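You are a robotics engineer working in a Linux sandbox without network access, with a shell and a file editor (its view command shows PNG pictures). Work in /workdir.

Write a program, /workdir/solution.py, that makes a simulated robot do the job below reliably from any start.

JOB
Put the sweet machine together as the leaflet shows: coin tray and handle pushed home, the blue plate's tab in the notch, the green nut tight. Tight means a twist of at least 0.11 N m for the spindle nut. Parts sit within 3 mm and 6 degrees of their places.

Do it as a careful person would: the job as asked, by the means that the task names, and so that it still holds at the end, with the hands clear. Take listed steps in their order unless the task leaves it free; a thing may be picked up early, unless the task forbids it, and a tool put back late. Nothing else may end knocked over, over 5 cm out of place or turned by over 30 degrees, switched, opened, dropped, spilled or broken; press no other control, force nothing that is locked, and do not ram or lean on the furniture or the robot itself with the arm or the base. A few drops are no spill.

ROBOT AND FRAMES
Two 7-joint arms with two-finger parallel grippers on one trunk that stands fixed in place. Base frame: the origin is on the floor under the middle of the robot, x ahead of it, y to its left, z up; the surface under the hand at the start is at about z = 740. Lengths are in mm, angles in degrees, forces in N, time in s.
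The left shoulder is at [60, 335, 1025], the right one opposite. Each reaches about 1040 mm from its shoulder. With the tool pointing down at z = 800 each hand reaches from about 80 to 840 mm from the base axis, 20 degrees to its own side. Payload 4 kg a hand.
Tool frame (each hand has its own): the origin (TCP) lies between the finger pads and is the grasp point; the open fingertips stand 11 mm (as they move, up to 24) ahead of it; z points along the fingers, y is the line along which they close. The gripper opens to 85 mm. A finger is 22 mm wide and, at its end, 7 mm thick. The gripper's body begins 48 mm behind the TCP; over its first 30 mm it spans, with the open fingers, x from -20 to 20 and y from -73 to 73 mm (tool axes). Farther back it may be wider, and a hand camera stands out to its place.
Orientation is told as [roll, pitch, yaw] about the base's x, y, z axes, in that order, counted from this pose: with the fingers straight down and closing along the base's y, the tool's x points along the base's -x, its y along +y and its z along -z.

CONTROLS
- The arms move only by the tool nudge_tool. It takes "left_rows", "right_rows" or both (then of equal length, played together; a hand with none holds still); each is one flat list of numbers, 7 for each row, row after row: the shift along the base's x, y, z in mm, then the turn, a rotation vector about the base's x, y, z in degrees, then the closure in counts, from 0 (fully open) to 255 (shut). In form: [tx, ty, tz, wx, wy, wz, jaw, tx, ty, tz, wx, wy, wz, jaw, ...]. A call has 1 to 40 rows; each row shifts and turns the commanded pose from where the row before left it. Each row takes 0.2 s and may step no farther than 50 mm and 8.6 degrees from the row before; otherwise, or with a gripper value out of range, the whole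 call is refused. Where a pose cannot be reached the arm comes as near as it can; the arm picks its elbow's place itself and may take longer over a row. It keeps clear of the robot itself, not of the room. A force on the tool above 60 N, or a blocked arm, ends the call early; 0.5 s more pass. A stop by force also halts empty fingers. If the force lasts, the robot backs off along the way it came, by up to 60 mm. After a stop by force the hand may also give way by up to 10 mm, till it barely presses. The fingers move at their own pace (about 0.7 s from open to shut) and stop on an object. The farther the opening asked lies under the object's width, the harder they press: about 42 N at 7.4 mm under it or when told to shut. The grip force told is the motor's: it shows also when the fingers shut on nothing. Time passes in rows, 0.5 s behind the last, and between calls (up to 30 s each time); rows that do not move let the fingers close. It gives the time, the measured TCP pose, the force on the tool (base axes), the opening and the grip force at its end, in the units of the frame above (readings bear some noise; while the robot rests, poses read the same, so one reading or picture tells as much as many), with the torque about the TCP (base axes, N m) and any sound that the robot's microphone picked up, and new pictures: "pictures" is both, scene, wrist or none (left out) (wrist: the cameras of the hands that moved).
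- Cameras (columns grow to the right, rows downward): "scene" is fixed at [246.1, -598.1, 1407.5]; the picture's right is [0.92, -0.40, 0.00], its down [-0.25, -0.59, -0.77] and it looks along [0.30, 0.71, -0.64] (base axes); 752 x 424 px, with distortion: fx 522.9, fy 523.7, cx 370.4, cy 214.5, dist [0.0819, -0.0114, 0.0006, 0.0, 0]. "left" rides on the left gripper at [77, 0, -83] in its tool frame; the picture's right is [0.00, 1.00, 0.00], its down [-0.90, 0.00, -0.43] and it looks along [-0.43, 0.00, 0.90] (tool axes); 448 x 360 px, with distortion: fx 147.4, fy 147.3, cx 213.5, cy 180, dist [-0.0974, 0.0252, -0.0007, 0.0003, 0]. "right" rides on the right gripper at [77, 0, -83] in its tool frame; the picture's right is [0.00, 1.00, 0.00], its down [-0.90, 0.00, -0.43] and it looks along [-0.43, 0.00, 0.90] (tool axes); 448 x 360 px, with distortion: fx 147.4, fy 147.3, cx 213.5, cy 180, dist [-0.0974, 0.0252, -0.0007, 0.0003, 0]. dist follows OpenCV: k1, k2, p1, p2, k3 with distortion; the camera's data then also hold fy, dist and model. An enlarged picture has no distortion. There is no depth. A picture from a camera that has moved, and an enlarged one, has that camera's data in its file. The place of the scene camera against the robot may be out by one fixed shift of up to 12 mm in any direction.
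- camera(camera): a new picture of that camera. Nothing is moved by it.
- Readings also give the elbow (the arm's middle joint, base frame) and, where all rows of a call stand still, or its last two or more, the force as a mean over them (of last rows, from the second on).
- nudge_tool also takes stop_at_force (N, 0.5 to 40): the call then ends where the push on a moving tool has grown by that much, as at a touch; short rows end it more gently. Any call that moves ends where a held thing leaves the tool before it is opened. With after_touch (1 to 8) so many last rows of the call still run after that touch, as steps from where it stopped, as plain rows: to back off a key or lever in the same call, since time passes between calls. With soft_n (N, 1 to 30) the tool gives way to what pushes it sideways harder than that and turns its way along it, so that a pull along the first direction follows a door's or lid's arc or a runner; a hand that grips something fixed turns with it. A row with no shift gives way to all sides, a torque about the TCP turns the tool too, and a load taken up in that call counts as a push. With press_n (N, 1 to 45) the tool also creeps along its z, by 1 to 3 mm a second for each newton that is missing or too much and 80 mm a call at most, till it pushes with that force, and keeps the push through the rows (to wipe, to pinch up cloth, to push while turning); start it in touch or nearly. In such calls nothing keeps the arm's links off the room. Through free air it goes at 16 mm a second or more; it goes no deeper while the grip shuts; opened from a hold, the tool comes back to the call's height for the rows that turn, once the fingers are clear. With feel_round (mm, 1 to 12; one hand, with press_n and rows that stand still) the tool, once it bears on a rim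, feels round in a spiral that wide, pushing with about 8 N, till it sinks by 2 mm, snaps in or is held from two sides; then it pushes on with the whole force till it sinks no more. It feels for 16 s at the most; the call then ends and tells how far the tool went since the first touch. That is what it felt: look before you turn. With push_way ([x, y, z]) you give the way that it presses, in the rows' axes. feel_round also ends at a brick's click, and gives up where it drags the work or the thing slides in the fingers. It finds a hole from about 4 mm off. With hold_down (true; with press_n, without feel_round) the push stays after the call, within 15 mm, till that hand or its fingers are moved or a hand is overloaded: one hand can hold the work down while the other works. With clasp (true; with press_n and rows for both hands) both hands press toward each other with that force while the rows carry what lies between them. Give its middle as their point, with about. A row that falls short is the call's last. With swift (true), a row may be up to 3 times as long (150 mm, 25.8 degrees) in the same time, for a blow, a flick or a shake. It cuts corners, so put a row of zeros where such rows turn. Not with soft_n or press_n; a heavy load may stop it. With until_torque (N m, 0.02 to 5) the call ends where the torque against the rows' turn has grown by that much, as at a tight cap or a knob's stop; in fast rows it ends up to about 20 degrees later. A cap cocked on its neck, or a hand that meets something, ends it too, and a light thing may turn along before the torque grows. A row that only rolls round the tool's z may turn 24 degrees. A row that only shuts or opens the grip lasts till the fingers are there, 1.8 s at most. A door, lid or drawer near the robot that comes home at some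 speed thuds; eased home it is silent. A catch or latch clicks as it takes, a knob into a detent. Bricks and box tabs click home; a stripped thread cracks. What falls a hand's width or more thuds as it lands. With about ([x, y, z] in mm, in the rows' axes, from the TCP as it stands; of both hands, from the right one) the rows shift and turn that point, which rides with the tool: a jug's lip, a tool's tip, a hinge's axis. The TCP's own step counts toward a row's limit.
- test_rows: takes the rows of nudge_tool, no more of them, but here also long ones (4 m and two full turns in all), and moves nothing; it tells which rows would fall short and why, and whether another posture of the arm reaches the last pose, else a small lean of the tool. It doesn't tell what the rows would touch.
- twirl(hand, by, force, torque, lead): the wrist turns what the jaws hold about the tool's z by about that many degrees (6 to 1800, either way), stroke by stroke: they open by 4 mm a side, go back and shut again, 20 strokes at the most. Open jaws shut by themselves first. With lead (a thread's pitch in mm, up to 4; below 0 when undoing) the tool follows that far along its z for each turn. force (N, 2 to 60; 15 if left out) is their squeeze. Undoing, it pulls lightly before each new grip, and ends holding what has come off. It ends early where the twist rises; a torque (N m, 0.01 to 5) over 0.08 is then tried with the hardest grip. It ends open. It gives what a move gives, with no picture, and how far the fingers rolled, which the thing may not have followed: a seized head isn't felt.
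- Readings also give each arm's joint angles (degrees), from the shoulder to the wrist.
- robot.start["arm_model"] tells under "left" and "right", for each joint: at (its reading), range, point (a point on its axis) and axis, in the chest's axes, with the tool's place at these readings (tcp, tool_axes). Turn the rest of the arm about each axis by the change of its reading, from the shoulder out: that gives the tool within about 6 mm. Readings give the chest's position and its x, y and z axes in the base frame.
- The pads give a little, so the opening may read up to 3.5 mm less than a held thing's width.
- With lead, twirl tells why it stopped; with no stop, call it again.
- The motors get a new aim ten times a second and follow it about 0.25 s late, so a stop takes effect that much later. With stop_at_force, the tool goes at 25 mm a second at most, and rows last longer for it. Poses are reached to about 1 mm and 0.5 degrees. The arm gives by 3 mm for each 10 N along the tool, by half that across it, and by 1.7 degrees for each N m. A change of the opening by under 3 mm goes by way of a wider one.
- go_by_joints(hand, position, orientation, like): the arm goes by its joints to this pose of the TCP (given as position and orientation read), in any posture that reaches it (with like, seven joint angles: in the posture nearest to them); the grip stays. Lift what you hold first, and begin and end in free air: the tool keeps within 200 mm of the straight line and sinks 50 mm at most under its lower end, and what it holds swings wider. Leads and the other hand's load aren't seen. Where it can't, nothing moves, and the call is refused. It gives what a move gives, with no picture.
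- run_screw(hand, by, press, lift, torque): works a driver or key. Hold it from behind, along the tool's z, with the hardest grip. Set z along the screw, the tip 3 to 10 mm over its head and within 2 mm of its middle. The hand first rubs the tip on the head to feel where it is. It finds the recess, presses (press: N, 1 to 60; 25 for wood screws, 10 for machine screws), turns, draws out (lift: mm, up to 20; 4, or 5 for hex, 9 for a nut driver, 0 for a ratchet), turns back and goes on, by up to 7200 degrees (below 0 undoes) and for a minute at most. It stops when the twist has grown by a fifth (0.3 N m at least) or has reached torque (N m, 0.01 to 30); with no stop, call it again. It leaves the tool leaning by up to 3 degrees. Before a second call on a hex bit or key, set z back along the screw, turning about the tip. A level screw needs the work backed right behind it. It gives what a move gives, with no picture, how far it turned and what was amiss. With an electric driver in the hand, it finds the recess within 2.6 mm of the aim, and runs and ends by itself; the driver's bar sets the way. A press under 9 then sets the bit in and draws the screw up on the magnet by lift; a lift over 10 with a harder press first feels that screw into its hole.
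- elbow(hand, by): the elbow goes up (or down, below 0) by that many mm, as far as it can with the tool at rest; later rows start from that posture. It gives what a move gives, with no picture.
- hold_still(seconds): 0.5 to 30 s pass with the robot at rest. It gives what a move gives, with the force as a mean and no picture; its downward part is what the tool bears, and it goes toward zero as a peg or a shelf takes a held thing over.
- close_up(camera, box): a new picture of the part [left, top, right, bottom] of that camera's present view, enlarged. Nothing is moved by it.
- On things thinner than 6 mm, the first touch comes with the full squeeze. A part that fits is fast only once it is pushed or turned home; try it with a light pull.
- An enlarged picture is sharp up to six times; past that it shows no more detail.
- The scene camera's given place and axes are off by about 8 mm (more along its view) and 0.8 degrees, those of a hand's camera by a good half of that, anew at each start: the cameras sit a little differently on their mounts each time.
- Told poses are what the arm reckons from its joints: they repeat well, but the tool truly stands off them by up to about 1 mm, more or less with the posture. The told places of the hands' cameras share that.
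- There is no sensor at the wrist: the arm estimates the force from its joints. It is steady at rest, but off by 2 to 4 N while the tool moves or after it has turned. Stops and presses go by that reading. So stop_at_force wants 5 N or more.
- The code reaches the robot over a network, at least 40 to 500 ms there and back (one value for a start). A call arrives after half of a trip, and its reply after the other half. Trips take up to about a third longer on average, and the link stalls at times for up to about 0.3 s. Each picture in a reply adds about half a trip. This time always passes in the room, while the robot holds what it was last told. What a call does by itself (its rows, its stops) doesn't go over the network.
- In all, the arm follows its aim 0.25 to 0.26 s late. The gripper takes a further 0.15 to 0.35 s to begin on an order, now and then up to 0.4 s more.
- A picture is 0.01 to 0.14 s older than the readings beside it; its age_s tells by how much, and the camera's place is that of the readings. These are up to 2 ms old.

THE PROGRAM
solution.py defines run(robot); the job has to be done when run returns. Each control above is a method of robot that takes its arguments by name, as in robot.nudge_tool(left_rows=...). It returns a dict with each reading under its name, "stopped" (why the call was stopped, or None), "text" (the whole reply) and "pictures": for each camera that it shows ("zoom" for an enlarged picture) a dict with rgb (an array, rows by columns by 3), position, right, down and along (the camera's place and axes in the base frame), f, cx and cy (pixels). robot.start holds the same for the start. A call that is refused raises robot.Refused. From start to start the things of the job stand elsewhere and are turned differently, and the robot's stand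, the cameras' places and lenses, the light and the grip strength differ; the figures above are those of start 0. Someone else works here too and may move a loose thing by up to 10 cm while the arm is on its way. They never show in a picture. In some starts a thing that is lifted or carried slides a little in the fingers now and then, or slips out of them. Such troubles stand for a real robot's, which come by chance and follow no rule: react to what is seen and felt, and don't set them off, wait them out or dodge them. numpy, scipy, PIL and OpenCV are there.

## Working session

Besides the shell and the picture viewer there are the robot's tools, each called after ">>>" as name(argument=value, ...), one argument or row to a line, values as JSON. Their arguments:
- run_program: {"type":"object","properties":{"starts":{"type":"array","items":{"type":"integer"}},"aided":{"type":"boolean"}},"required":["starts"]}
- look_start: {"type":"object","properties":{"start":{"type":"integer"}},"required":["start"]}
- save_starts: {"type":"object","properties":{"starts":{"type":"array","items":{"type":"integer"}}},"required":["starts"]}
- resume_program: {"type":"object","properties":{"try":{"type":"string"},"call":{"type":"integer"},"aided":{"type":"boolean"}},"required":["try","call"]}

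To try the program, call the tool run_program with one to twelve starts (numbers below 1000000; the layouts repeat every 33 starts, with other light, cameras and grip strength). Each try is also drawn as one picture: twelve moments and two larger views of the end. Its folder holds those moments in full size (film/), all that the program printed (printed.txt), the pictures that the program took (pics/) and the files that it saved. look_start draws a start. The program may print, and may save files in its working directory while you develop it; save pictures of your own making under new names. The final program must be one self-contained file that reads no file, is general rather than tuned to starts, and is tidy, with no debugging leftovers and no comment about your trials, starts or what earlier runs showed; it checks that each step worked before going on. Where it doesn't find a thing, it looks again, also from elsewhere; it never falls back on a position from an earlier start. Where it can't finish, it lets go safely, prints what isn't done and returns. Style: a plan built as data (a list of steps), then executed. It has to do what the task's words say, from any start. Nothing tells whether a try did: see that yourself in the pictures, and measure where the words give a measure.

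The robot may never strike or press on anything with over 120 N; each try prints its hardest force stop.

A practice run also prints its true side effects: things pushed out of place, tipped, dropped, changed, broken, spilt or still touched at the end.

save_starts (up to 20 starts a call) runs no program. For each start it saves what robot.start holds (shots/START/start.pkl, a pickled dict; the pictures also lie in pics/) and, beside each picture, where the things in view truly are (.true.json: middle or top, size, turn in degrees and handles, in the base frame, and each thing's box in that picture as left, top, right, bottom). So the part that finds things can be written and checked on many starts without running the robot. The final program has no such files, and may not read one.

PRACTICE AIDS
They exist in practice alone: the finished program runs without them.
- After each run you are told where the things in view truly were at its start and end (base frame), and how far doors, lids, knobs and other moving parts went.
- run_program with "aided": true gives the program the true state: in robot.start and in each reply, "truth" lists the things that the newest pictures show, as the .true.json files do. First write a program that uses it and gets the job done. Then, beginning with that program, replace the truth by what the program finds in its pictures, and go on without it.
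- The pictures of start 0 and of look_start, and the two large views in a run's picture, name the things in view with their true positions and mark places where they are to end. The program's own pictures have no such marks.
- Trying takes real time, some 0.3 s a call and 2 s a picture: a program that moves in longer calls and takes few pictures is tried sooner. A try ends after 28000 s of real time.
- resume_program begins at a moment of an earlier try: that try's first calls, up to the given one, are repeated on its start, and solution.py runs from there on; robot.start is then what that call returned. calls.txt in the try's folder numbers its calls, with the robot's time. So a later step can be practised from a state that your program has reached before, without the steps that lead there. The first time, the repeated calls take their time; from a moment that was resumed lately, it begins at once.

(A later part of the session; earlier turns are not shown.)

View /workdir/tmp/a.png

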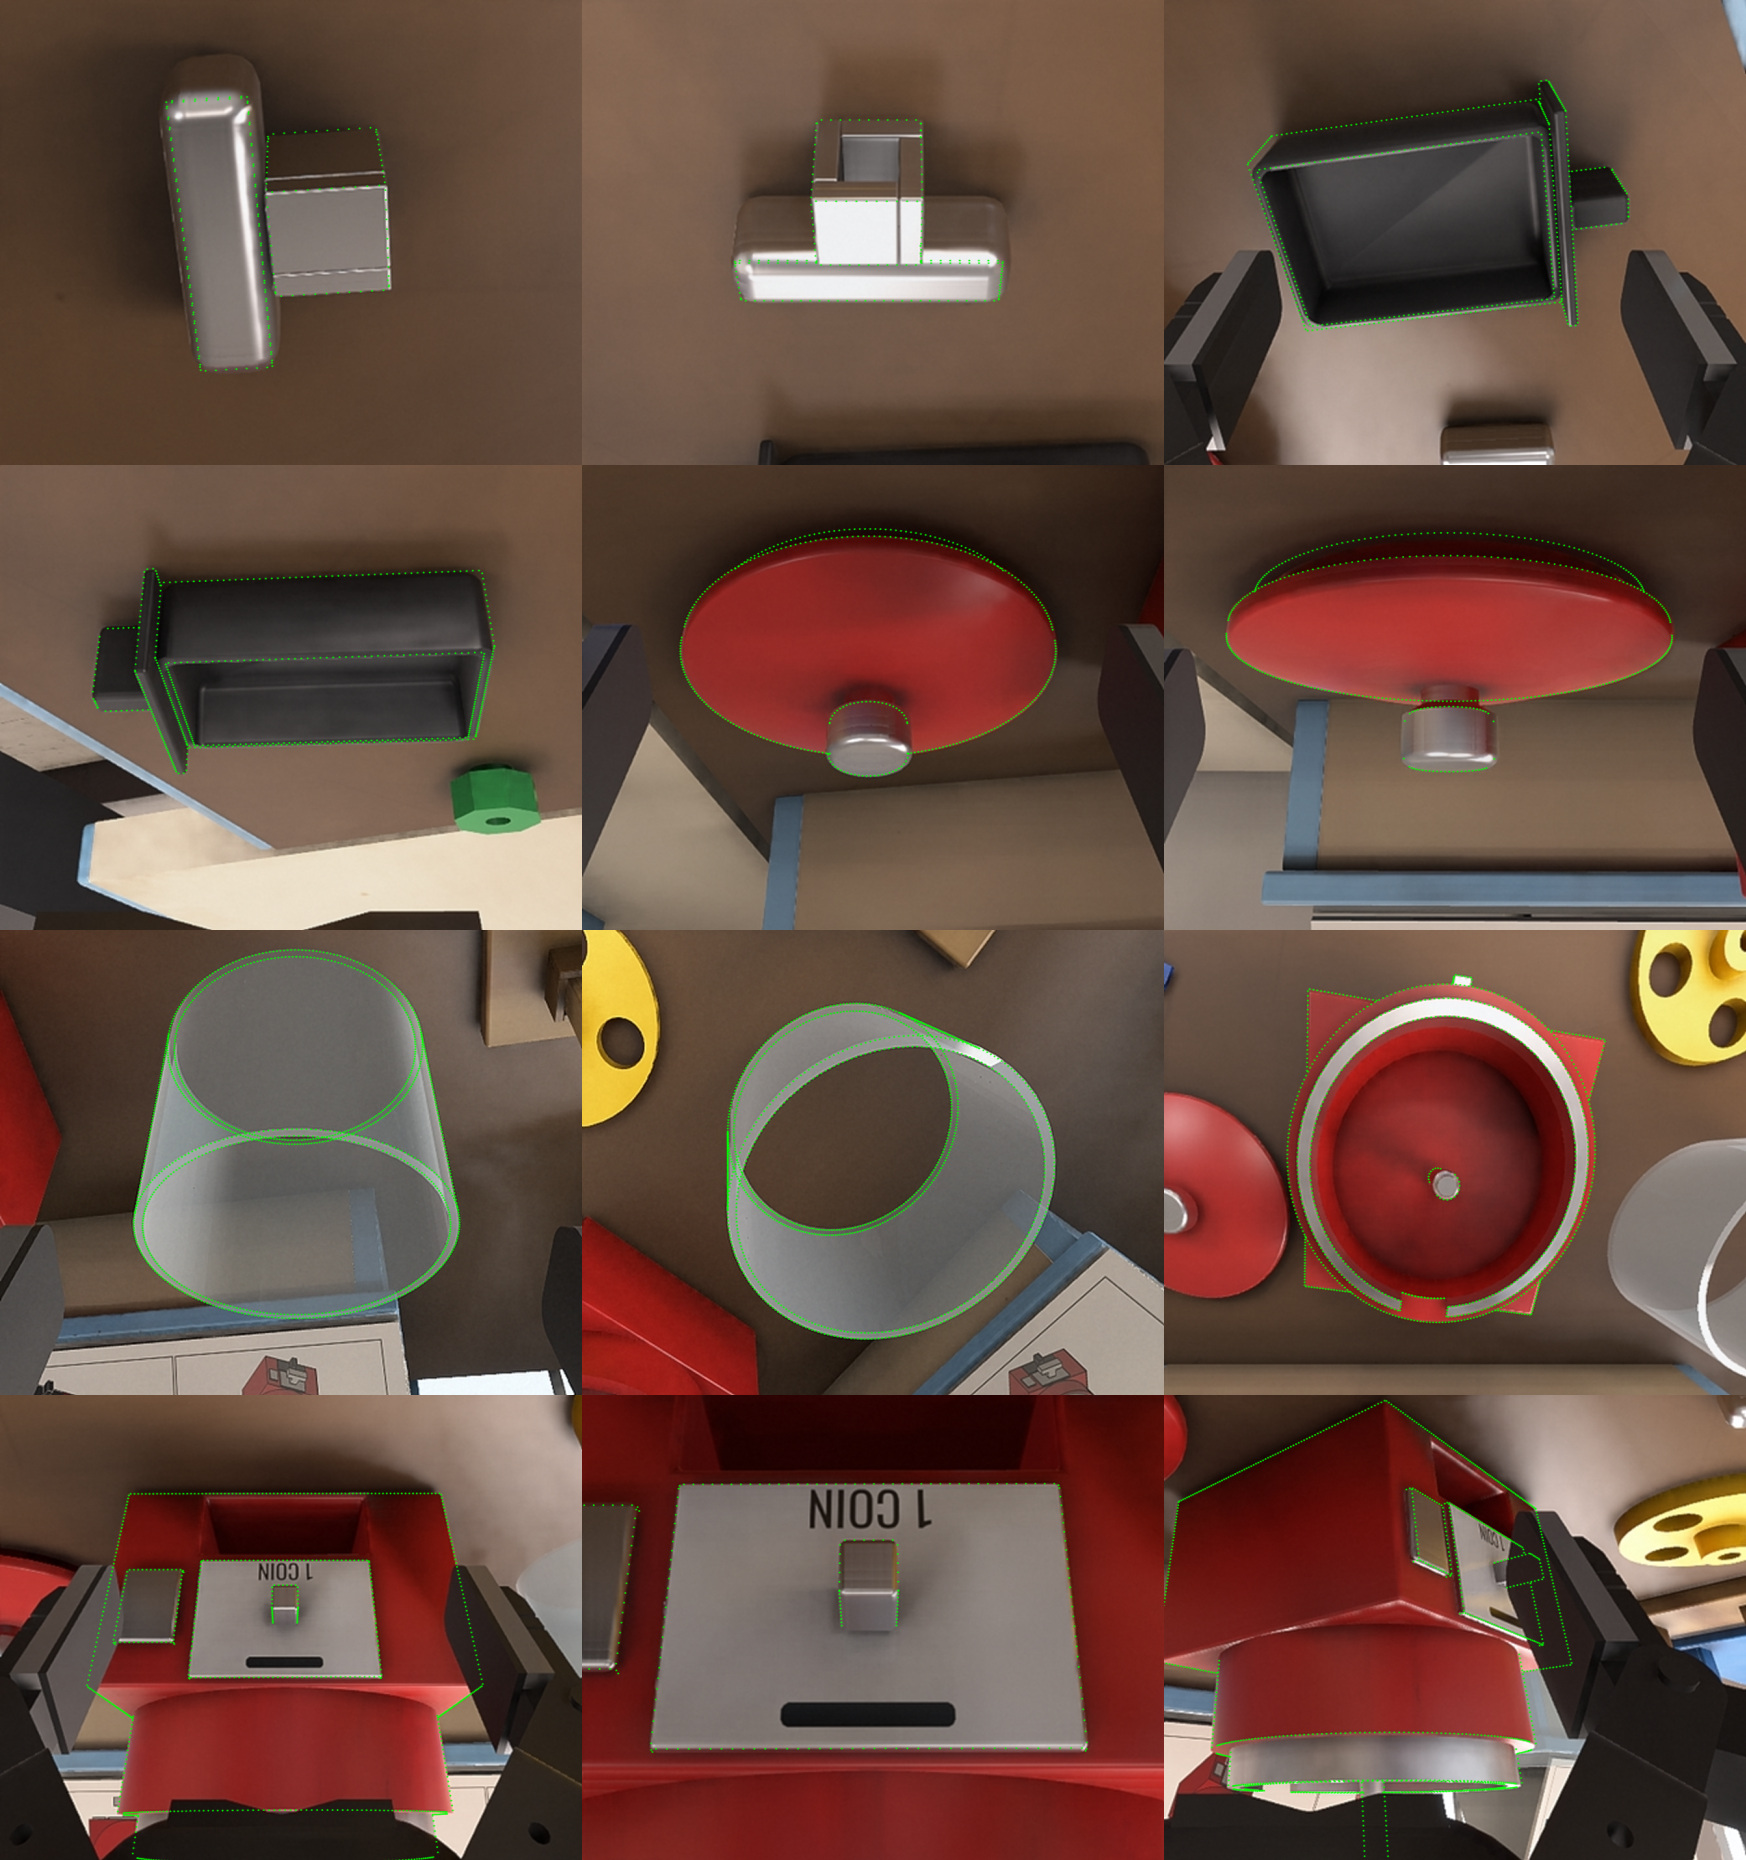

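```bash
cd /workdir && ls -la . src tools exp runs shots && cat src/a_geom.py
```

```text
.:
total 48
drwxr-xr-x 10 agent agent 4096 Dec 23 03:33 .
drwxr-xr-x 22 root  root  4096 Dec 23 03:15 ..
drwxr-xr-x  2 agent agent 4096 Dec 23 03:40 exp
drwxr-xr-x  2 agent agent 4096 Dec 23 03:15 pics
drwxr-xr-x  9 agent agent 4096 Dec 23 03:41 runs
drwxr-xr-x 22 agent agent 4096 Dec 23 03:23 shots
-rw-r--r--  1 agent agent 5699 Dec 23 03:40 solution.py
drwxr-xr-x  2 agent agent 4096 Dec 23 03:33 src
drwxr-xr-x  3 agent agent 4096 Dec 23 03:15 start0
drwxr-xr-x  2 agent agent 4096 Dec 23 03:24 tmp
drwxr-xr-x  2 agent agent 4096 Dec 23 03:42 tools

exp:
total 40
drwxr-xr-x  2 agent agent 4096 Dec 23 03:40 .
drwxr-xr-x 10 agent agent 4096 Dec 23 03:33 ..
-rw-r--r--  1 agent agent 1509 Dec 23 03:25 e1.py
-rw-r--r--  1 agent agent 1709 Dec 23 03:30 e2.py
-rw-r--r--  1 agent agent 1027 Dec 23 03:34 e3.py
-rw-r--r--  1 agent agent 1307 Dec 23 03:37 e4.py
-rw-r--r--  1 agent agent 1320 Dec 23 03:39 e5.py
-rw-r--r--  1 agent agent 1203 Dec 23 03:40 e6.py
-rw-r--r--  1 agent agent 4496 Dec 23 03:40 lib0.py

runs:
total 36
drwxr-xr-x  9 agent agent 4096 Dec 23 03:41 .
drwxr-xr-x 10 agent agent 4096 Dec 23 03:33 ..
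drwxr-xr-x  4 agent agent 4096 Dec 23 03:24 002_start0
drwxr-xr-x  4 agent agent 4096 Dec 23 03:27 003_start0
drwxr-xr-x  4 agent agent 4096 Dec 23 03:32 004_start0
drwxr-xr-x  4 agent agent 4096 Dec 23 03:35 005_start0
drwxr-xr-x  4 agent agent 4096 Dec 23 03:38 006_start0
drwxr-xr-x  4 agent agent 4096 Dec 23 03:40 007_start0
drwxr-xr-x  4 agent agent 4096 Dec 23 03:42 008_start0

shots:
total 88
drwxr-xr-x 22 agent agent 4096 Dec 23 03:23 .
drwxr-xr-x 10 agent agent 4096 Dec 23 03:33 ..
drwxr-xr-x  3 agent agent 4096 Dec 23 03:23 0
drwxr-xr-x  3 agent agent 4096 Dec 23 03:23 1
drwxr-xr-x  3 agent agent 4096 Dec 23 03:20 10
drwxr-xr-x  3 agent agent 4096 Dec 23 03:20 11
drwxr-xr-x  3 agent agent 4096 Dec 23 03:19 12
drwxr-xr-x  3 agent agent 4096 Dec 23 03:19 13
drwxr-xr-x  3 agent agent 4096 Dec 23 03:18 14
drwxr-xr-x  3 agent agent 4096 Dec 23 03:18 15
drwxr-xr-x  3 agent agent 4096 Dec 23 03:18 16
drwxr-xr-x  3 agent agent 4096 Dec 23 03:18 17
drwxr-xr-x  3 agent agent 4096 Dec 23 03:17 18
drwxr-xr-x  3 agent agent 4096 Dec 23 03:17 19
drwxr-xr-x  3 agent agent 4096 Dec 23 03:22 2
drwxr-xr-x  3 agent agent 4096 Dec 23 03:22 3
drwxr-xr-x  3 agent agent 4096 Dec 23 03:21 4
drwxr-xr-x  3 agent agent 4096 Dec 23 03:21 5
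drwxr-xr-x  3 agent agent 4096 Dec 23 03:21 6
drwxr-xr-x  3 agent agent 4096 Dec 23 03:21 7
drwxr-xr-x  3 agent agent 4096 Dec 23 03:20 8
drwxr-xr-x  3 agent agent 4096 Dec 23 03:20 9

src:
total 20
drwxr-xr-x  2 agent agent 4096 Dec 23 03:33 .
drwxr-xr-x 10 agent agent 4096 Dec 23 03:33 ..
-rw-r--r--  1 agent agent 9397 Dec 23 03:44 a_geom.py

tools:
total 48
drwxr-xr-x  2 agent agent 4096 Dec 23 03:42 .
drwxr-xr-x 10 agent agent 4096 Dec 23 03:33 ..
-rw-r--r--  1 agent agent  931 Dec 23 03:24 lay.py
-rw-r--r--  1 agent agent 1645 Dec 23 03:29 lay2.py
-rw-r--r--  1 agent agent  245 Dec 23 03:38 logm.py
-rw-r--r--  1 agent agent 2088 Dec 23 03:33 m1.py
-rw-r--r--  1 agent agent 2665 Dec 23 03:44 m2.py
-rw-r--r--  1 agent agent  561 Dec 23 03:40 m3.py
-rw-r--r--  1 agent agent  373 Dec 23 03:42 m4.py
-rw-r--r--  1 agent agent  637 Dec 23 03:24 mont.py
-rw-r--r--  1 agent agent 4763 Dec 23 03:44 vis0.py
"""Assembles the sweet machine in the order of its leaflet.

The parts are found by fitting their shapes to the edges in the hand cameras' pictures.
Grasps are chosen by checking reach and clearance. PLAN, at the end, lists the steps.
Lengths are in mm, angles in degrees, forces in N; poses are 4 x 4 matrices.
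"""
from collections import namedtuple
from itertools import product

import cv2
import numpy as np
from scipy.spatial.transform import Rotation

# ---------------------------------------------------------------- poses

UP = np.array([0.0, 0.0, 1.0])


def pose(position=(0, 0, 0), turn=(0, 0, 0)):
    """The pose with this position and this rotation vector."""
    result = np.eye(4)
    result[:3, :3] = cv2.Rodrigues(np.radians(np.asarray(turn, float)))[0]
    result[:3, 3] = position
    return result


def flat(x=0.0, y=0.0, z=0.0, yaw=0.0):
    return pose((x, y, z), (0, 0, yaw))


def inverse(frame):
    return np.linalg.inv(frame)


def carry(frame, points):
    """Points given in a frame, expressed in that frame's parent."""
    return np.asarray(points, float) @ frame[:3, :3].T + frame[:3, 3]


def turn_of(frame):
    return Rotation.from_matrix(frame[:3, :3]).as_rotvec(degrees=True)


def yaw_of(frame):
    return np.degrees(np.arctan2(frame[1, 0], frame[0, 0]))


def lean_of(frame):
    return np.degrees(np.arccos(np.clip(frame[2, 2], -1, 1)))


def wrap(angle, period=360.0):
    return (angle + period / 2) % period - period / 2


def length(vectors):
    return np.linalg.norm(vectors, axis=-1)


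def unit(vectors):
    return vectors / np.maximum(length(vectors), 1e-9)[..., None]


def around(angles):
    """Level unit vectors at these bearings."""
    angles = np.radians(angles)
    return np.stack([np.cos(angles), np.sin(angles), np.zeros_like(angles)], -1)


def spaced(start, end, pitch):
    """The middles of equal pieces, at most pitch long, between two points."""
    count = int(np.ceil(length(end - start) / pitch))
    return start + np.outer((np.arange(count) + 0.5) / count, end - start)


def joined(rows):
    return [np.concatenate(column) for column in zip(*rows)]


def ramp(values, low, high):
    return np.clip((values - low) / (high - low), 0, 1)


# ---------------------------------------------------------------- shapes

class Prism:
    """An upright convex body between two heights, less its holes; its edges may be rounded."""

    def __init__(self, low, high, holes, fillet):
        self.low, self.high, self.holes, self.fillet = low, high, holes, fillet

    def distance(self, points):
        """How far points lie outside (below zero: inside)."""
        level = np.abs(points[..., 2:] - (self.low + self.high) / 2) - (self.high - self.low) / 2
        faces = np.concatenate([self.side_distances(points), level], -1) + self.fillet
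        result = faces.max(-1)
        if self.fillet:
            result = np.minimum(result, 0) + length(np.maximum(faces, 0)) - self.fillet
        for hole in self.holes:
            result = np.maximum(result, -hole.distance(points))
        return result

    def span(self, points, rays, inset=0.0):
        """Where rays enter and leave the body, its holes aside."""
        enter, leave = self.side_span(points, rays, inset)
        rise = np.where(np.abs(rays[:, 2]) < 1e-9, 1e-9, rays[:, 2])
        ends = (np.array([[self.low + inset], [self.high - inset]]) - points[:, 2]) / rise
        return np.maximum(np.maximum(enter, ends.min(0)), 0), np.minimum(leave, ends.max(0))

    def hides(self, points, rays):
        enter, leave = self.span(points, rays, 0.35 * self.fillet)
        hidden = enter < leave
        for hole in self.holes:
            first, last = hole.span(points, rays)
            hidden &= ~((first <= enter + 1e-6) & (last >= leave - 1e-6))
        return hidden

    def edges(self, eye, pitch):
        """Points on all edges, the edges' directions and the directions between their faces."""
        points, along, outward = self.outline(eye, pitch, self.low, self.high)
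        if self.fillet:
            points = points - self.fillet * outward
            across = unit(np.cross(along, eye - points))
            outward = across * np.sign(np.sum(across * outward, 1))[:, None]
            points = points + self.fillet * outward
        return joined([(points, along, outward)] + [
            hole.outline(eye, pitch, max(hole.low, self.low), min(hole.high, self.high)) for hole in self.holes])


class Disc(Prism):
    def __init__(self, radius, low, high, holes=(), fillet=0.0, centre=(0, 0)):
        super().__init__(low, high, holes, fillet)
        self.radius, self.centre = radius, np.array([centre[0], centre[1], 0.0])

    def side_distances(self, points):
        return np.hypot(points[..., :1] - self.centre[0], points[..., 1:2] - self.centre[1]) - self.radius

    def side_span(self, points, rays, inset):
        offset, way = (points - self.centre)[:, :2], rays[:, :2]
        square = np.sum(way * way, 1) + 1e-12
        middle = -np.sum(offset * way, 1) / square
        half = np.sqrt(np.maximum(middle ** 2 - (np.sum(offset ** 2, 1) - (self.radius - inset) ** 2) / square, 0))
        return middle - half, middle + half

    def outline(self, eye, pitch, low, high):
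        radial = around(np.linspace(0, 360, int(6.3 * self.radius / pitch) + 4, endpoint=False))
        found = [(self.centre + self.radius * radial + height * UP, np.cross(UP, radial), radial + side * UP)
                 for height, side in ((low, -1), (high, 1))]
        x, y = (eye - self.centre)[:2]
        if np.hypot(x, y) > self.radius:
            graze = np.arccos(self.radius / np.hypot(x, y)) * np.array([-1, 1])
            for normal in around(np.degrees(np.arctan2(y, x) + graze)):
                foot = self.centre + self.radius * normal
                found.append(np.broadcast_arrays(spaced(foot + low * UP, foot + high * UP, pitch), UP, normal))
        return joined(found)


class Block(Prism):
    def __init__(self, corners, low, high, holes=(), fillet=0.0):
        super().__init__(low, high, holes, fillet)
        self.corners = np.array([(corner[0], corner[1], 0.0) for corner in corners])
        self.sides = unit(np.roll(self.corners, -1, 0) - self.corners)
        self.normals = np.cross(self.sides, UP)
        self.offsets = np.sum(self.normals * self.corners, 1)

    def side_distances(self, points):
        return points @ self.normals.T - self.offsets

    def side_span(self, points, rays, inset):
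        rate = rays @ self.normals.T
        rate[np.abs(rate) < 1e-9] = 1e-9
        meet = (self.offsets - inset - points @ self.normals.T) / rate
        return np.where(rate < 0, meet, -np.inf).max(1), np.where(rate > 0, meet, np.inf).min(1)

    def outline(self, eye, pitch, low, high):
        found = []
        for i, (corner, along, normal) in enumerate(zip(self.corners, self.sides, self.normals)):
            points = spaced(corner, self.corners[(i + 1) % len(self.corners)], pitch)
            found += [(points + low * UP, along, normal - UP), (points + high * UP, along, normal + UP)]
            if normal @ self.normals[i - 1] < 0.9:
                found.append((spaced(corner + low * UP, corner + high * UP, pitch), UP, normal + self.normals[i - 1]))
        counts = [len(points) for points, _, _ in found]
        points, along, outward = zip(*found)
        return np.concatenate(points), np.repeat(along, counts, 0), np.repeat(outward, counts, 0)


def box(x0, x1, y0, y1, low, high, holes=(), fillet=0.0):
    return Block([(x0, y0), (x1, y0), (x1, y1), (x0, y1)], low, high, holes, fillet)


def bar(half_width, y0, y1, low, high, holes=(), fillet=0.0):
    return box(-half_width, half_width, y0, y1, low, high, holes, fillet)


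def bore(radius, centre=(0, 0)):
    return Disc(radius, -1, 200, centre=centre)


def distance_to(solids, points):
    return np.min([solid.distance(points) for solid in solids], 0)


def hidden_by(solids, points, eye):
    rays = unit(eye - points)
    return np.any([solid.hides(points, rays) for solid in solids], 0)


def visible_edges(solids, eye, pitch, opaque=True):
    """Points on the outward edges of a shape that an eye sees, and the edges' directions."""
    points, along, outward = joined(solid.edges(eye, pitch) for solid in solids)
    outward = 0.2 * unit(outward)
    quarters = np.array([outward, -outward, np.cross(along, outward), np.cross(outward, along)])
    inside = distance_to(solids, points + quarters) < 0
    outside = points - np.sum(quarters * inside[..., None], 0)
    keep = (inside.sum(0) == 1) & (length(np.cross(unit(eye - points), along)) > 0.25)
    if opaque:
        keep[keep] = ~hidden_by(solids, outside[keep], eye)
    return points[keep], along[keep]


def skin(solids, pitch):
    """Points spread over the sides and faces of a shape."""
    found = []
    for solid in solids:
        rim, _, outward = solid.outline(np.zeros(3), pitch, 0, 1)
        rim = rim[outward[:, 2] < 0]
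        if isinstance(solid, Block):
            rim = np.vstack([rim, solid.corners])
        levels = int(np.ceil((solid.high - solid.low) / pitch / 1.5)) + 1
        found += [rim + height * UP for height in np.linspace(solid.low, solid.high, levels)]
        if not solid.holes:
            found += [(rim[::3] + rim.mean(0)) / 2 + height * UP for height in (solid.low, solid.high)]
    return np.concatenate(found)
```

```bash
cd /workdir && cat exp/lib0.py && cat tools/vis0.py && cat tools/m2.py && cat tools/lay.py tools/mont.py
```

```text
import numpy as np, pickle, time, os
from scipy.spatial.transform import Rotation as Rot
R0=np.diag([-1.,1,-1])
def rpy(r,p,y): return Rot.from_euler('xyz',[r,p,y],degrees=True).as_matrix()@R0
def rz(a): return Rot.from_euler('z',a,degrees=True).as_matrix()
class Bot:
    def __init__(s,robot):
        s.r=robot; s.last=robot.start; s.jaw={h:int(np.clip(round((85-s.last[h+'_finger_gap'])*3),0,255)) if s.last[h+'_gripper_force']<5 else 255 for h in('left','right')}; s.log=[]
    def pose(s,h): return np.array(s.last[h+'_position'],float), rpy(*s.last[h+'_orientation'])
    def show(s,h,tag=''):
        L=s.last
        print(tag,'t',L['t'],L[h+'_position'],L[h+'_orientation'],'F',L[h+'_ft_force'],'T',L[h+'_ft_torque'],'gap',L[h+'_finger_gap'],L[h+'_gripper_force'],'stop',L['stopped'],[ (k,L[k]) for k in L if not k.startswith(('left_','right_','chest','right joints','left joints')) and k not in('text','pictures','truth','t','stopped','arm_model')])
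    def rows(s,h,rows,**kw):
        s.last=s.r.nudge_tool(**{h+'_rows':[float(x) for r in rows for x in r]},**kw); return s.last
    def go(s,h,p=None,R=None,jaw=None,step=40,astep=8,still=0,**kw):
        p0,Rn=s.pose(h)
        p=p0 if p is None else np.array(p,float); R=Rn if R is None else R
        if jaw is not None: s.jaw[h]=jaw
        w=Rot.from_matrix(R@Rn.T).as_rotvec(degrees=True); d=p-p0
        n=int(max(1,np.ceil(np.linalg.norm(d)/step),np.ceil(np.linalg.norm(w)/astep)))
        rows=[[*(d/n),*(w/n),s.jaw[h]]]*n+[[0]*6+[s.jaw[h]]]*still
        for i in range(0,len(rows),40):
            s.rows(h,rows[i:i+40],**kw)
            if s.last['stopped']: break
        return s.last
    def by(s,h,d,n=1,w=(0,0,0),still=0,**kw):
        return s.rows(h,[[*(np.array(d,float)/n),*(np.array(w,float)/n),s.jaw[h]]]*n+[[0]*6+[s.jaw[h]]]*still,**kw)
    def grip(s,h,j,n=1):
        s.jaw[h]=j; return s.rows(h,[[0]*6+[j]]*n)
    def cam(s,h,tag=''):
        r=s.r.camera(camera=h); p=r['pictures'][h]; s.keep(h,p,tag); return p
    def keep(s,h,p,tag):
        s.log.append(dict(hand=h,tag=tag,pic=p,read={k:v for k,v in s.last.items() if k not in('pictures','text')}))
    def zoom(s,h,P,rad,tag=''):
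        c=s.r.start['pictures'].get(h) if 'pictures' in s.r.start and h in s.r.start['pictures'] else None
        if c is None:
            if not hasattr(s,'cams'): s.cams={}
            if h not in s.cams: s.cams[h]=s.r.camera(camera=h)['pictures'][h]
            c=s.cams[h]
        if h=='scene':
            C=np.array(c['position']); A=np.array([c['right'],c['down'],c['along']])
        else:
            p,R=s.pose(h); C=p+R@[77.4,0,-83.4]; A=np.array([[0,1,0],[-.9026,0,-.4305],[-.4305,0,.9026]])@R.T
        q=A@(np.array(P)-C); x,y=q[:2]/q[2]; r2=x*x+y*y; k=c['dist']; g=1+k[0]*r2+k[1]*r2*r2
        u,v=c['f']*x*g+c['cx'],c['f']*y*g+c['cy']; H,W=c['rgb'].shape[:2]
        b=max(rad*c['f']/q[2],H/12); a=b*W/H
        u=np.clip(u,a,W-a); v=np.clip(v,b,H-b)
        r=s.r.close_up(camera=h,box=[float(u-a),float(v-b),float(u+a),float(v+b)])
        s.keep(h,r['pictures']['zoom'],tag); return r['pictures']['zoom']
    def save(s): pickle.dump(s.log,open('log.pkl','wb'))
def ht(head,tilt=0):
    # camera stands out toward head; fingers lean toward head by tilt
    return rz(head)@Rot.from_euler('y',-tilt,degrees=True).as_matrix()@np.diag([1.,-1,-1])
def head_of(R): return np.degrees(np.arctan2(R[0,1],-R[1,1]))
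def tilt_of(R): return np.degrees(np.arcsin(R[2,0]))
def goh(b,h,p,head,tilt=0,**kw):
    p0,Rn=b.pose(h); p=np.array(p,float)
    if not hasattr(b,'head'): b.head={}
    h0=head_of(Rn); ref=b.head.get(h,(20 if h=='right' else -20)+b.last[h+'_joint angles'][6]+0.5*b.last[h+'_joint angles'][4]); h0=ref+(h0-ref+180)%360-180; t0=tilt_of(Rn)
    n=int(max(1,np.ceil(np.linalg.norm(p-p0)/40),np.ceil(np.hypot(head-h0,tilt-t0)/7.5)))
    rows=[];Rp=Rn
    for i in range(1,n+1):
        R=ht(h0+(head-h0)*i/n,t0+(tilt-t0)*i/n); rows.append([*((p-p0)/n),*Rot.from_matrix(R@Rp.T).as_rotvec(degrees=True),b.jaw[h]]); Rp=R
    rows+=[[0]*6+[b.jaw[h]]]*4
    for i in range(0,len(rows),40): b.rows(h,rows[i:i+40],**kw)
    b.head[h]=head
def fine(b,h,p,R=None,n=2):
    for i in range(n): b.go(h,p,R,still=2)
def at(o,yaw,q): return np.array([o[0],o[1],740.])+rz(yaw)@np.array(q,float)
def tr(b,*names):
    for t in b.r.camera(camera='scene')['truth']:
        if t['name'].split()[-1] in names and 'brass' not in t['name']: print('   TRUE',t['name'],t['centre'],t['yaw'],t['tilt'],t['foot_top_z'])
import sys,pickle; sys.path[:0]=['/workdir/src','/workdir/tools']
from a_geom import *
from mont import mont
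class View:
    def __init__(s,p):
        s.rgb=p['rgb']; s.im=cv2.GaussianBlur(p['rgb'].astype(np.float32),(0,0),0.8); s.f=p['f']; s.c=np.array([p['cx'],p['cy']])+OFF
        s.T=np.eye(4); A=np.array([p['right'],p['down'],p['along']]).T; s.T[:3,:3]=Rotation.from_matrix(A).as_matrix(); s.T[:3,3]=p['position']
    def px(s,Q): return Q[...,:2]/Q[...,2:]*s.f+s.c
OFF=-0.5
def match(v,T,P,Tn,reach):
    uv=v.px(carry(T,P)); t=unit(v.px(carry(T,P+.1*Tn))-uv); n=t[:,::-1]*[1,-1]
    r=int(np.ceil(reach))+2; k=np.arange(-r,r+1)
    prof=0
    for o in(-1.5,0,1.5):
        g=(uv[:,None]+k[None,:,None]*n[:,None]+o*t[:,None]).astype(np.float32)
        prof=prof+cv2.remap(v.im,g[...,0],g[...,1],cv2.INTER_LINEAR,borderMode=cv2.BORDER_REPLICATE)/3
    G=length(prof[:,2:]-prof[:,:-2])/2
    a,b,c=G[:,:-2],G[:,1:-1],G[:,2:]
    pk=(b>a)&(b>=c)&(b>2.5)&(b>0.3*cv2.dilate(G,np.ones((1,9)))[:,1:-1])
    H,W=v.im.shape[:2]; pk&=((uv>3)&(uv<[W-4,H-4])).all(1)[:,None]
    off=k[2:-2]+0.5*(a-c)/np.minimum(a-2*b+c,-1e-6)
    sc=np.where(pk,b/(b+10)*np.exp(-.5*(off/(.7*reach))**2),0); j=sc.argmax(1); i=np.arange(len(P))
    ok=sc[i,j]>0
    return uv+n*np.where(ok,off[i,j],0)[:,None],n,np.where(ok,b[i,j]/(b[i,j]+6),0)
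def all_edges(solids,eye,pitch,opaque):
    points, along, outward = joined(solid.edges(eye, pitch) for solid in solids)
    if opaque is None: return points
    outward = 0.2 * unit(outward)
    quarters = np.array([outward, -outward, np.cross(along, outward), np.cross(outward, along)])
    inside = distance_to(solids, points + quarters) < 0
    outside = points - np.sum(quarters * inside[..., None], 0)
    keep = (inside.sum(0) == 1) & (length(np.cross(unit(eye - points), along)) > 0.25)
    if opaque: keep[keep] = ~hidden_by(solids, outside[keep], eye)
    return points,along,keep
def bundle(views,build,x0,sig,reaches,opaque=True,pitch=1.317):
    # build(x)->list of (solids,T cam<-obj)
    x=np.array(x0,float); x0=x.copy(); sig=np.array(sig,float)
    for reach in reaches:
        B=build(x); M=[]
        for v,(S,T) in zip(views,B):
            P,Tn,seen=all_edges(S,inverse(T)[:3,3],pitch,opaque); sc=v.f/np.mean(carry(T,P)[:,2])
            rp=max(1.5,reach*sc)
            uv,n,w=match(v,T,P[seen],Tn[seen],rp); M.append((seen,uv,n,w,rp))
        def res(x):
            out=[]
            for v,(S,T),(seen,uv,n,w,rp) in zip(views,build(x),M):
                P=all_edges(S,inverse(T)[:3,3],pitch,None)[seen]; out.append(np.sum((v.px(carry(T,P))-uv)*n,1))
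            return np.concatenate(out)
        r0=res(x); J=np.zeros((len(r0),len(x)))
        for i in range(len(x)):
            if sig[i]<1e-3: continue
            for e in(1e-3,-1e-3):
                d=np.zeros(len(x)); d[i]=e
                try: J[:,i]=(res(x+d)-r0)/e; break
                except IndexError: pass
        w0=np.concatenate([m[3] for m in M]); rp=np.concatenate([np.full(len(m[3]),m[4]) for m in M]); dx=np.zeros(len(x))
        for it in range(8):
            r=r0+J@dx; w=w0/(1+(r/(rp*(.6 if it<3 else .3)))**2)**2
            dx=-np.linalg.solve(J.T@(J*w[:,None])+np.diag(1/sig**2),J.T@(w*r0)+(x-x0)/sig**2)
        x=x+dx
    r=r0+J@dx; print('n',len(r),'inl',np.mean((np.abs(r)<.7)&(w0>0)).round(3),'med',np.median(np.abs(r[w0>0])).round(3))
    return x
def draw(v,S,T,k=2,opaque=True):
    im=cv2.resize(v.rgb[...,::-1],None,fx=k,fy=k,interpolation=cv2.INTER_CUBIC)
    P,_=visible_edges(S,inverse(T)[:3,3],1.5,opaque)
    for u in (v.px(carry(T,P))+.5)*k-.5: cv2.circle(im,(int(u[0]*16),int(u[1]*16)),12,(0,255,0),-1,cv2.LINE_AA,4)
    return im
def load(f): 
    L=pickle.load(open(f,'rb')); return [View(l['pic']) for l in L],L
np.set_printoptions(precision=2,suppress=True,linewidth=200)
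def ortho(v,O,ax,rng,res=6,D=np.eye(4),gam=.7):
    a=np.arange(rng[0],rng[1],1/res); b=np.arange(rng[3],rng[2],-1/res)
    P=np.array(ax[0])+a[None,:,None]*np.array(ax[1])+b[:,None,None]*np.array(ax[2])
    g=v.px(carry(inverse(v.T@D)@O,P)).astype(np.float32)
    im=cv2.remap(v.rgb[...,::-1],g[...,0],g[...,1],cv2.INTER_CUBIC); im=(255*(im/255.)**gam).astype(np.uint8)
    for t in range(int(np.ceil(rng[0]/10))*10,rng[1],10):
        if res>3 or t%20==0: cv2.putText(im,str(t),(int((t-rng[0])*res)-8,12),0,.35,(0,255,0))
        for u in range(int(np.ceil(rng[2]/10))*10,rng[3],10):
            cv2.circle(im,(int((t-rng[0])*res),int((rng[3]-u)*res)),1,(0,255,0)); cv2.putText(im,str(u),(0,int((rng[3]-u)*res)+4),0,.35,(0,255,0))
    return im
X,Y,Z=np.eye(3)
def toolpose(r,h):
    T=np.eye(4); T[:3,:3]=Rotation.from_euler('xyz',r[h+'_orientation'],degrees=True).as_matrix()@np.diag([-1.,1,-1]); T[:3,3]=r[h+'_position']; return T
from vis0 import *
V,L=load('runs/004_start0/log.pkl'); V3,L3=load('runs/003_start0/log.pkl')
D=pose([.6,1.39,-8.67],[.11,.15,.12])
def gear(R,t,Rt,w0,w1,rh,H,rb): return [Disc(R,0,t,[bore(rb)]),Disc(rh,t,H,[bore(rb)])]+[Block(carry(flat(yaw=a),[(24,-w0,0),(Rt,-w1,0),(Rt,w1,0),(24,w0,0)]),0,t) for a in range(0,360,15)]
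def plate(R,t,y0,tw,ty,rd,rh,H,rb):
    a=np.degrees(np.arcsin(y0/R)); return [Block(R*around(np.linspace(a,180-a,21)),0,t),bar(tw,40,ty,0,t),Disc(rd,0,t,[bore(rb)]),Disc(rh,t,H,[bore(rb)])]
def nut(R,z0,H,rb): return [Block(R*around(np.arange(8)*45.),z0,H,[bore(rb)])]
V7,L7=load('runs/007_start0/log.pkl')
def handle(w,y0,y1,sw,h,h1): return [bar(w,y0,y1,h1-.5,h1),bar(sw,-1,14,0,h)]
def tray(w,y0,y1,z0,h,wall,pw,py0,py1,ph,kw,ky,k0,k1): return [bar(w,y0,y1,z0,h,[bar(w-wall,y0+wall,y1-wall,3,30)],1.2),bar(pw,py0,py1,0,ph,fillet=.8),bar(kw,ky,py0,k0,k1,fillet=1.5)]
def lid(R,z0,z1,rk,k0,k1,rp): return [Disc(R,z0,z1,fillet=1.5),Disc(rk,k0,k1,fillet=2.5),Disc(rp,0,z0)]
def globe(R,r,h): return [Disc(R,0,h,[bore(r)])]
def base(w,z0,h,R,hs,Ro,Ri,hr,nw,rs,H,pw,pt,p0,p1,sw,sy,sz,f0,f1,f2,f3,f4):
    return [bar(w,-w,w,z0,h,fillet=1),Disc(R,h,hs,[bore(Ri)]),Disc(Ro,hs,hr,[bore(Ri),bar(nw,45,56,hs-1,hr+1)]),Disc(rs,h,H,fillet=1.5),bar(pw,pt,-w,p0,p1),bar(sw,sy,-w,sz-sw,sz+sw,fillet=.8),box(f0,f1,f2,-w,f3,f4)]
jobs=dict(gear=(gear,V[7:11],[385,124,740,-126+4],[25.3,8,27.5,2.5,1,11,18,5]),
plate=(plate,V[23:27],[*carry(flat(510,-204,740,-109),[0,-18.5,0]),-109],[47,3,10,7.5,53,16,11,15,5]),
nut=(nut,V[19:23],[427,-208,740,-76],[15,3,16,4]),
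handle=(handle,V[11:15]+[V3[10]],[452,34,740,-26],[20.8,-12.8,-2.2,8,16,14.8]),
tray=(tray,V[15:19]+[V3[11]],[410,-74,740,-112],[29.3,-30,50,1.5,20.8,2.3,34,-33.4,-30.5,26,5,-50,1,20]),
lid=(lid,V[27:30]+[V3[15]],[636,-172,740,0],[61,8,13,12,29,43,55]),
base=(base,V[30:38]+[V3[i] for i in(1,3,5,6,8)],[617.15,-18.4,740,-97.66],[62,2.5,75,61,107,54,49.3,119,10,4.3,145,30,-64,33,73,4,-80,53,36,55,-64.5,37,62]),globe=(globe,V[42:44],[656,162,740,0],[59,56,100]))
ims=[]
for n in sys.argv[1:]:
    f,vs,p,d=jobs[n]; k=4+len(d)
    def build(x):
        O=flat(*x[:4]); S=f(*x[4:k])
        return [(S,inverse(pose(x[k+3*i:k+3+3*i])@v.T@D)@O) for i,v in enumerate(vs)]
    x=bundle(vs,build,p+d+[0]*3*len(vs),[2,2,1e-4,3]+[.3 if n!='globe' else .05]*len(d)+[.03 if n!='globe' else 5]*3*len(vs),[1,1,.7,.5,.3] if n!='globe' else [6,5,4,3,2,1.5,1,1,.5,.5],n!='globe')
    print(n,x[:4],dict(zip(f.__code__.co_varnames,x[4:k].round(2).tolist()))); print(x[k:].reshape(-1,3).T)
    ims+=[draw(v,*b,opaque=n!='globe') for v,b in zip(vs,build(x))][-(2 if n!='base' else 4):]
mont(ims,'tmp/a.png',3,.65)
import json,glob,pickle,numpy as np
names=['sweet machine base','coin tray','wing handle','drive gear','pocket wheel','cover plate','spindle nut','sweet machine globe','sweet machine lid']
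def truth(s):
    T={}
    for c in('left','right','scene'):
        for t in json.load(open(f'shots/{s}/pics/000_{c}.true.json'))['things']:
            T[t['name']]=t
    return T
if __name__=='__main__':
  for s in range(20):
    T=truth(s)
    print(s,' | '.join('%s %d,%d %d'%(n.split()[-1],*T[n]['centre'][:2],T[n]['yaw']) for n in names), T[names[0]]['foot_top_z'])
  for s in range(20):
    T=truth(s)
    st=pickle.load(open(f'shots/{s}/start.pkl','rb'))
    print(s,st['left_position'],st['right_position'],st['chest position'],[ (k,v['position'],v['f'],v['rgb'].shape) for k,v in st['pictures'].items() if k=='scene'], st['pictures']['left']['f'], {tuple(T[n]['size']) for n in names}=={tuple(truth(0)[n]['size']) for n in names})
import sys, cv2, numpy as np
def mont(files, out, cols=2, scale=1.0):
    ims=[cv2.imread(f) if isinstance(f,str) else f for f in files]
    if scale!=1: ims=[cv2.resize(i,None,fx=scale,fy=scale,interpolation=cv2.INTER_AREA if scale<1 else cv2.INTER_CUBIC) for i in ims]
    h=max(i.shape[0] for i in ims); w=max(i.shape[1] for i in ims)
    rows=(len(ims)+cols-1)//cols
    M=np.zeros((rows*h,cols*w,3),np.uint8)
    for k,i in enumerate(ims):
        M[k//cols*h:k//cols*h+i.shape[0],k%cols*w:k%cols*w+i.shape[1]]=i
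    cv2.imwrite(out,M)
if __name__=='__main__':
    mont(sys.argv[4:],sys.argv[1],int(sys.argv[2]),float(sys.argv[3]))
```

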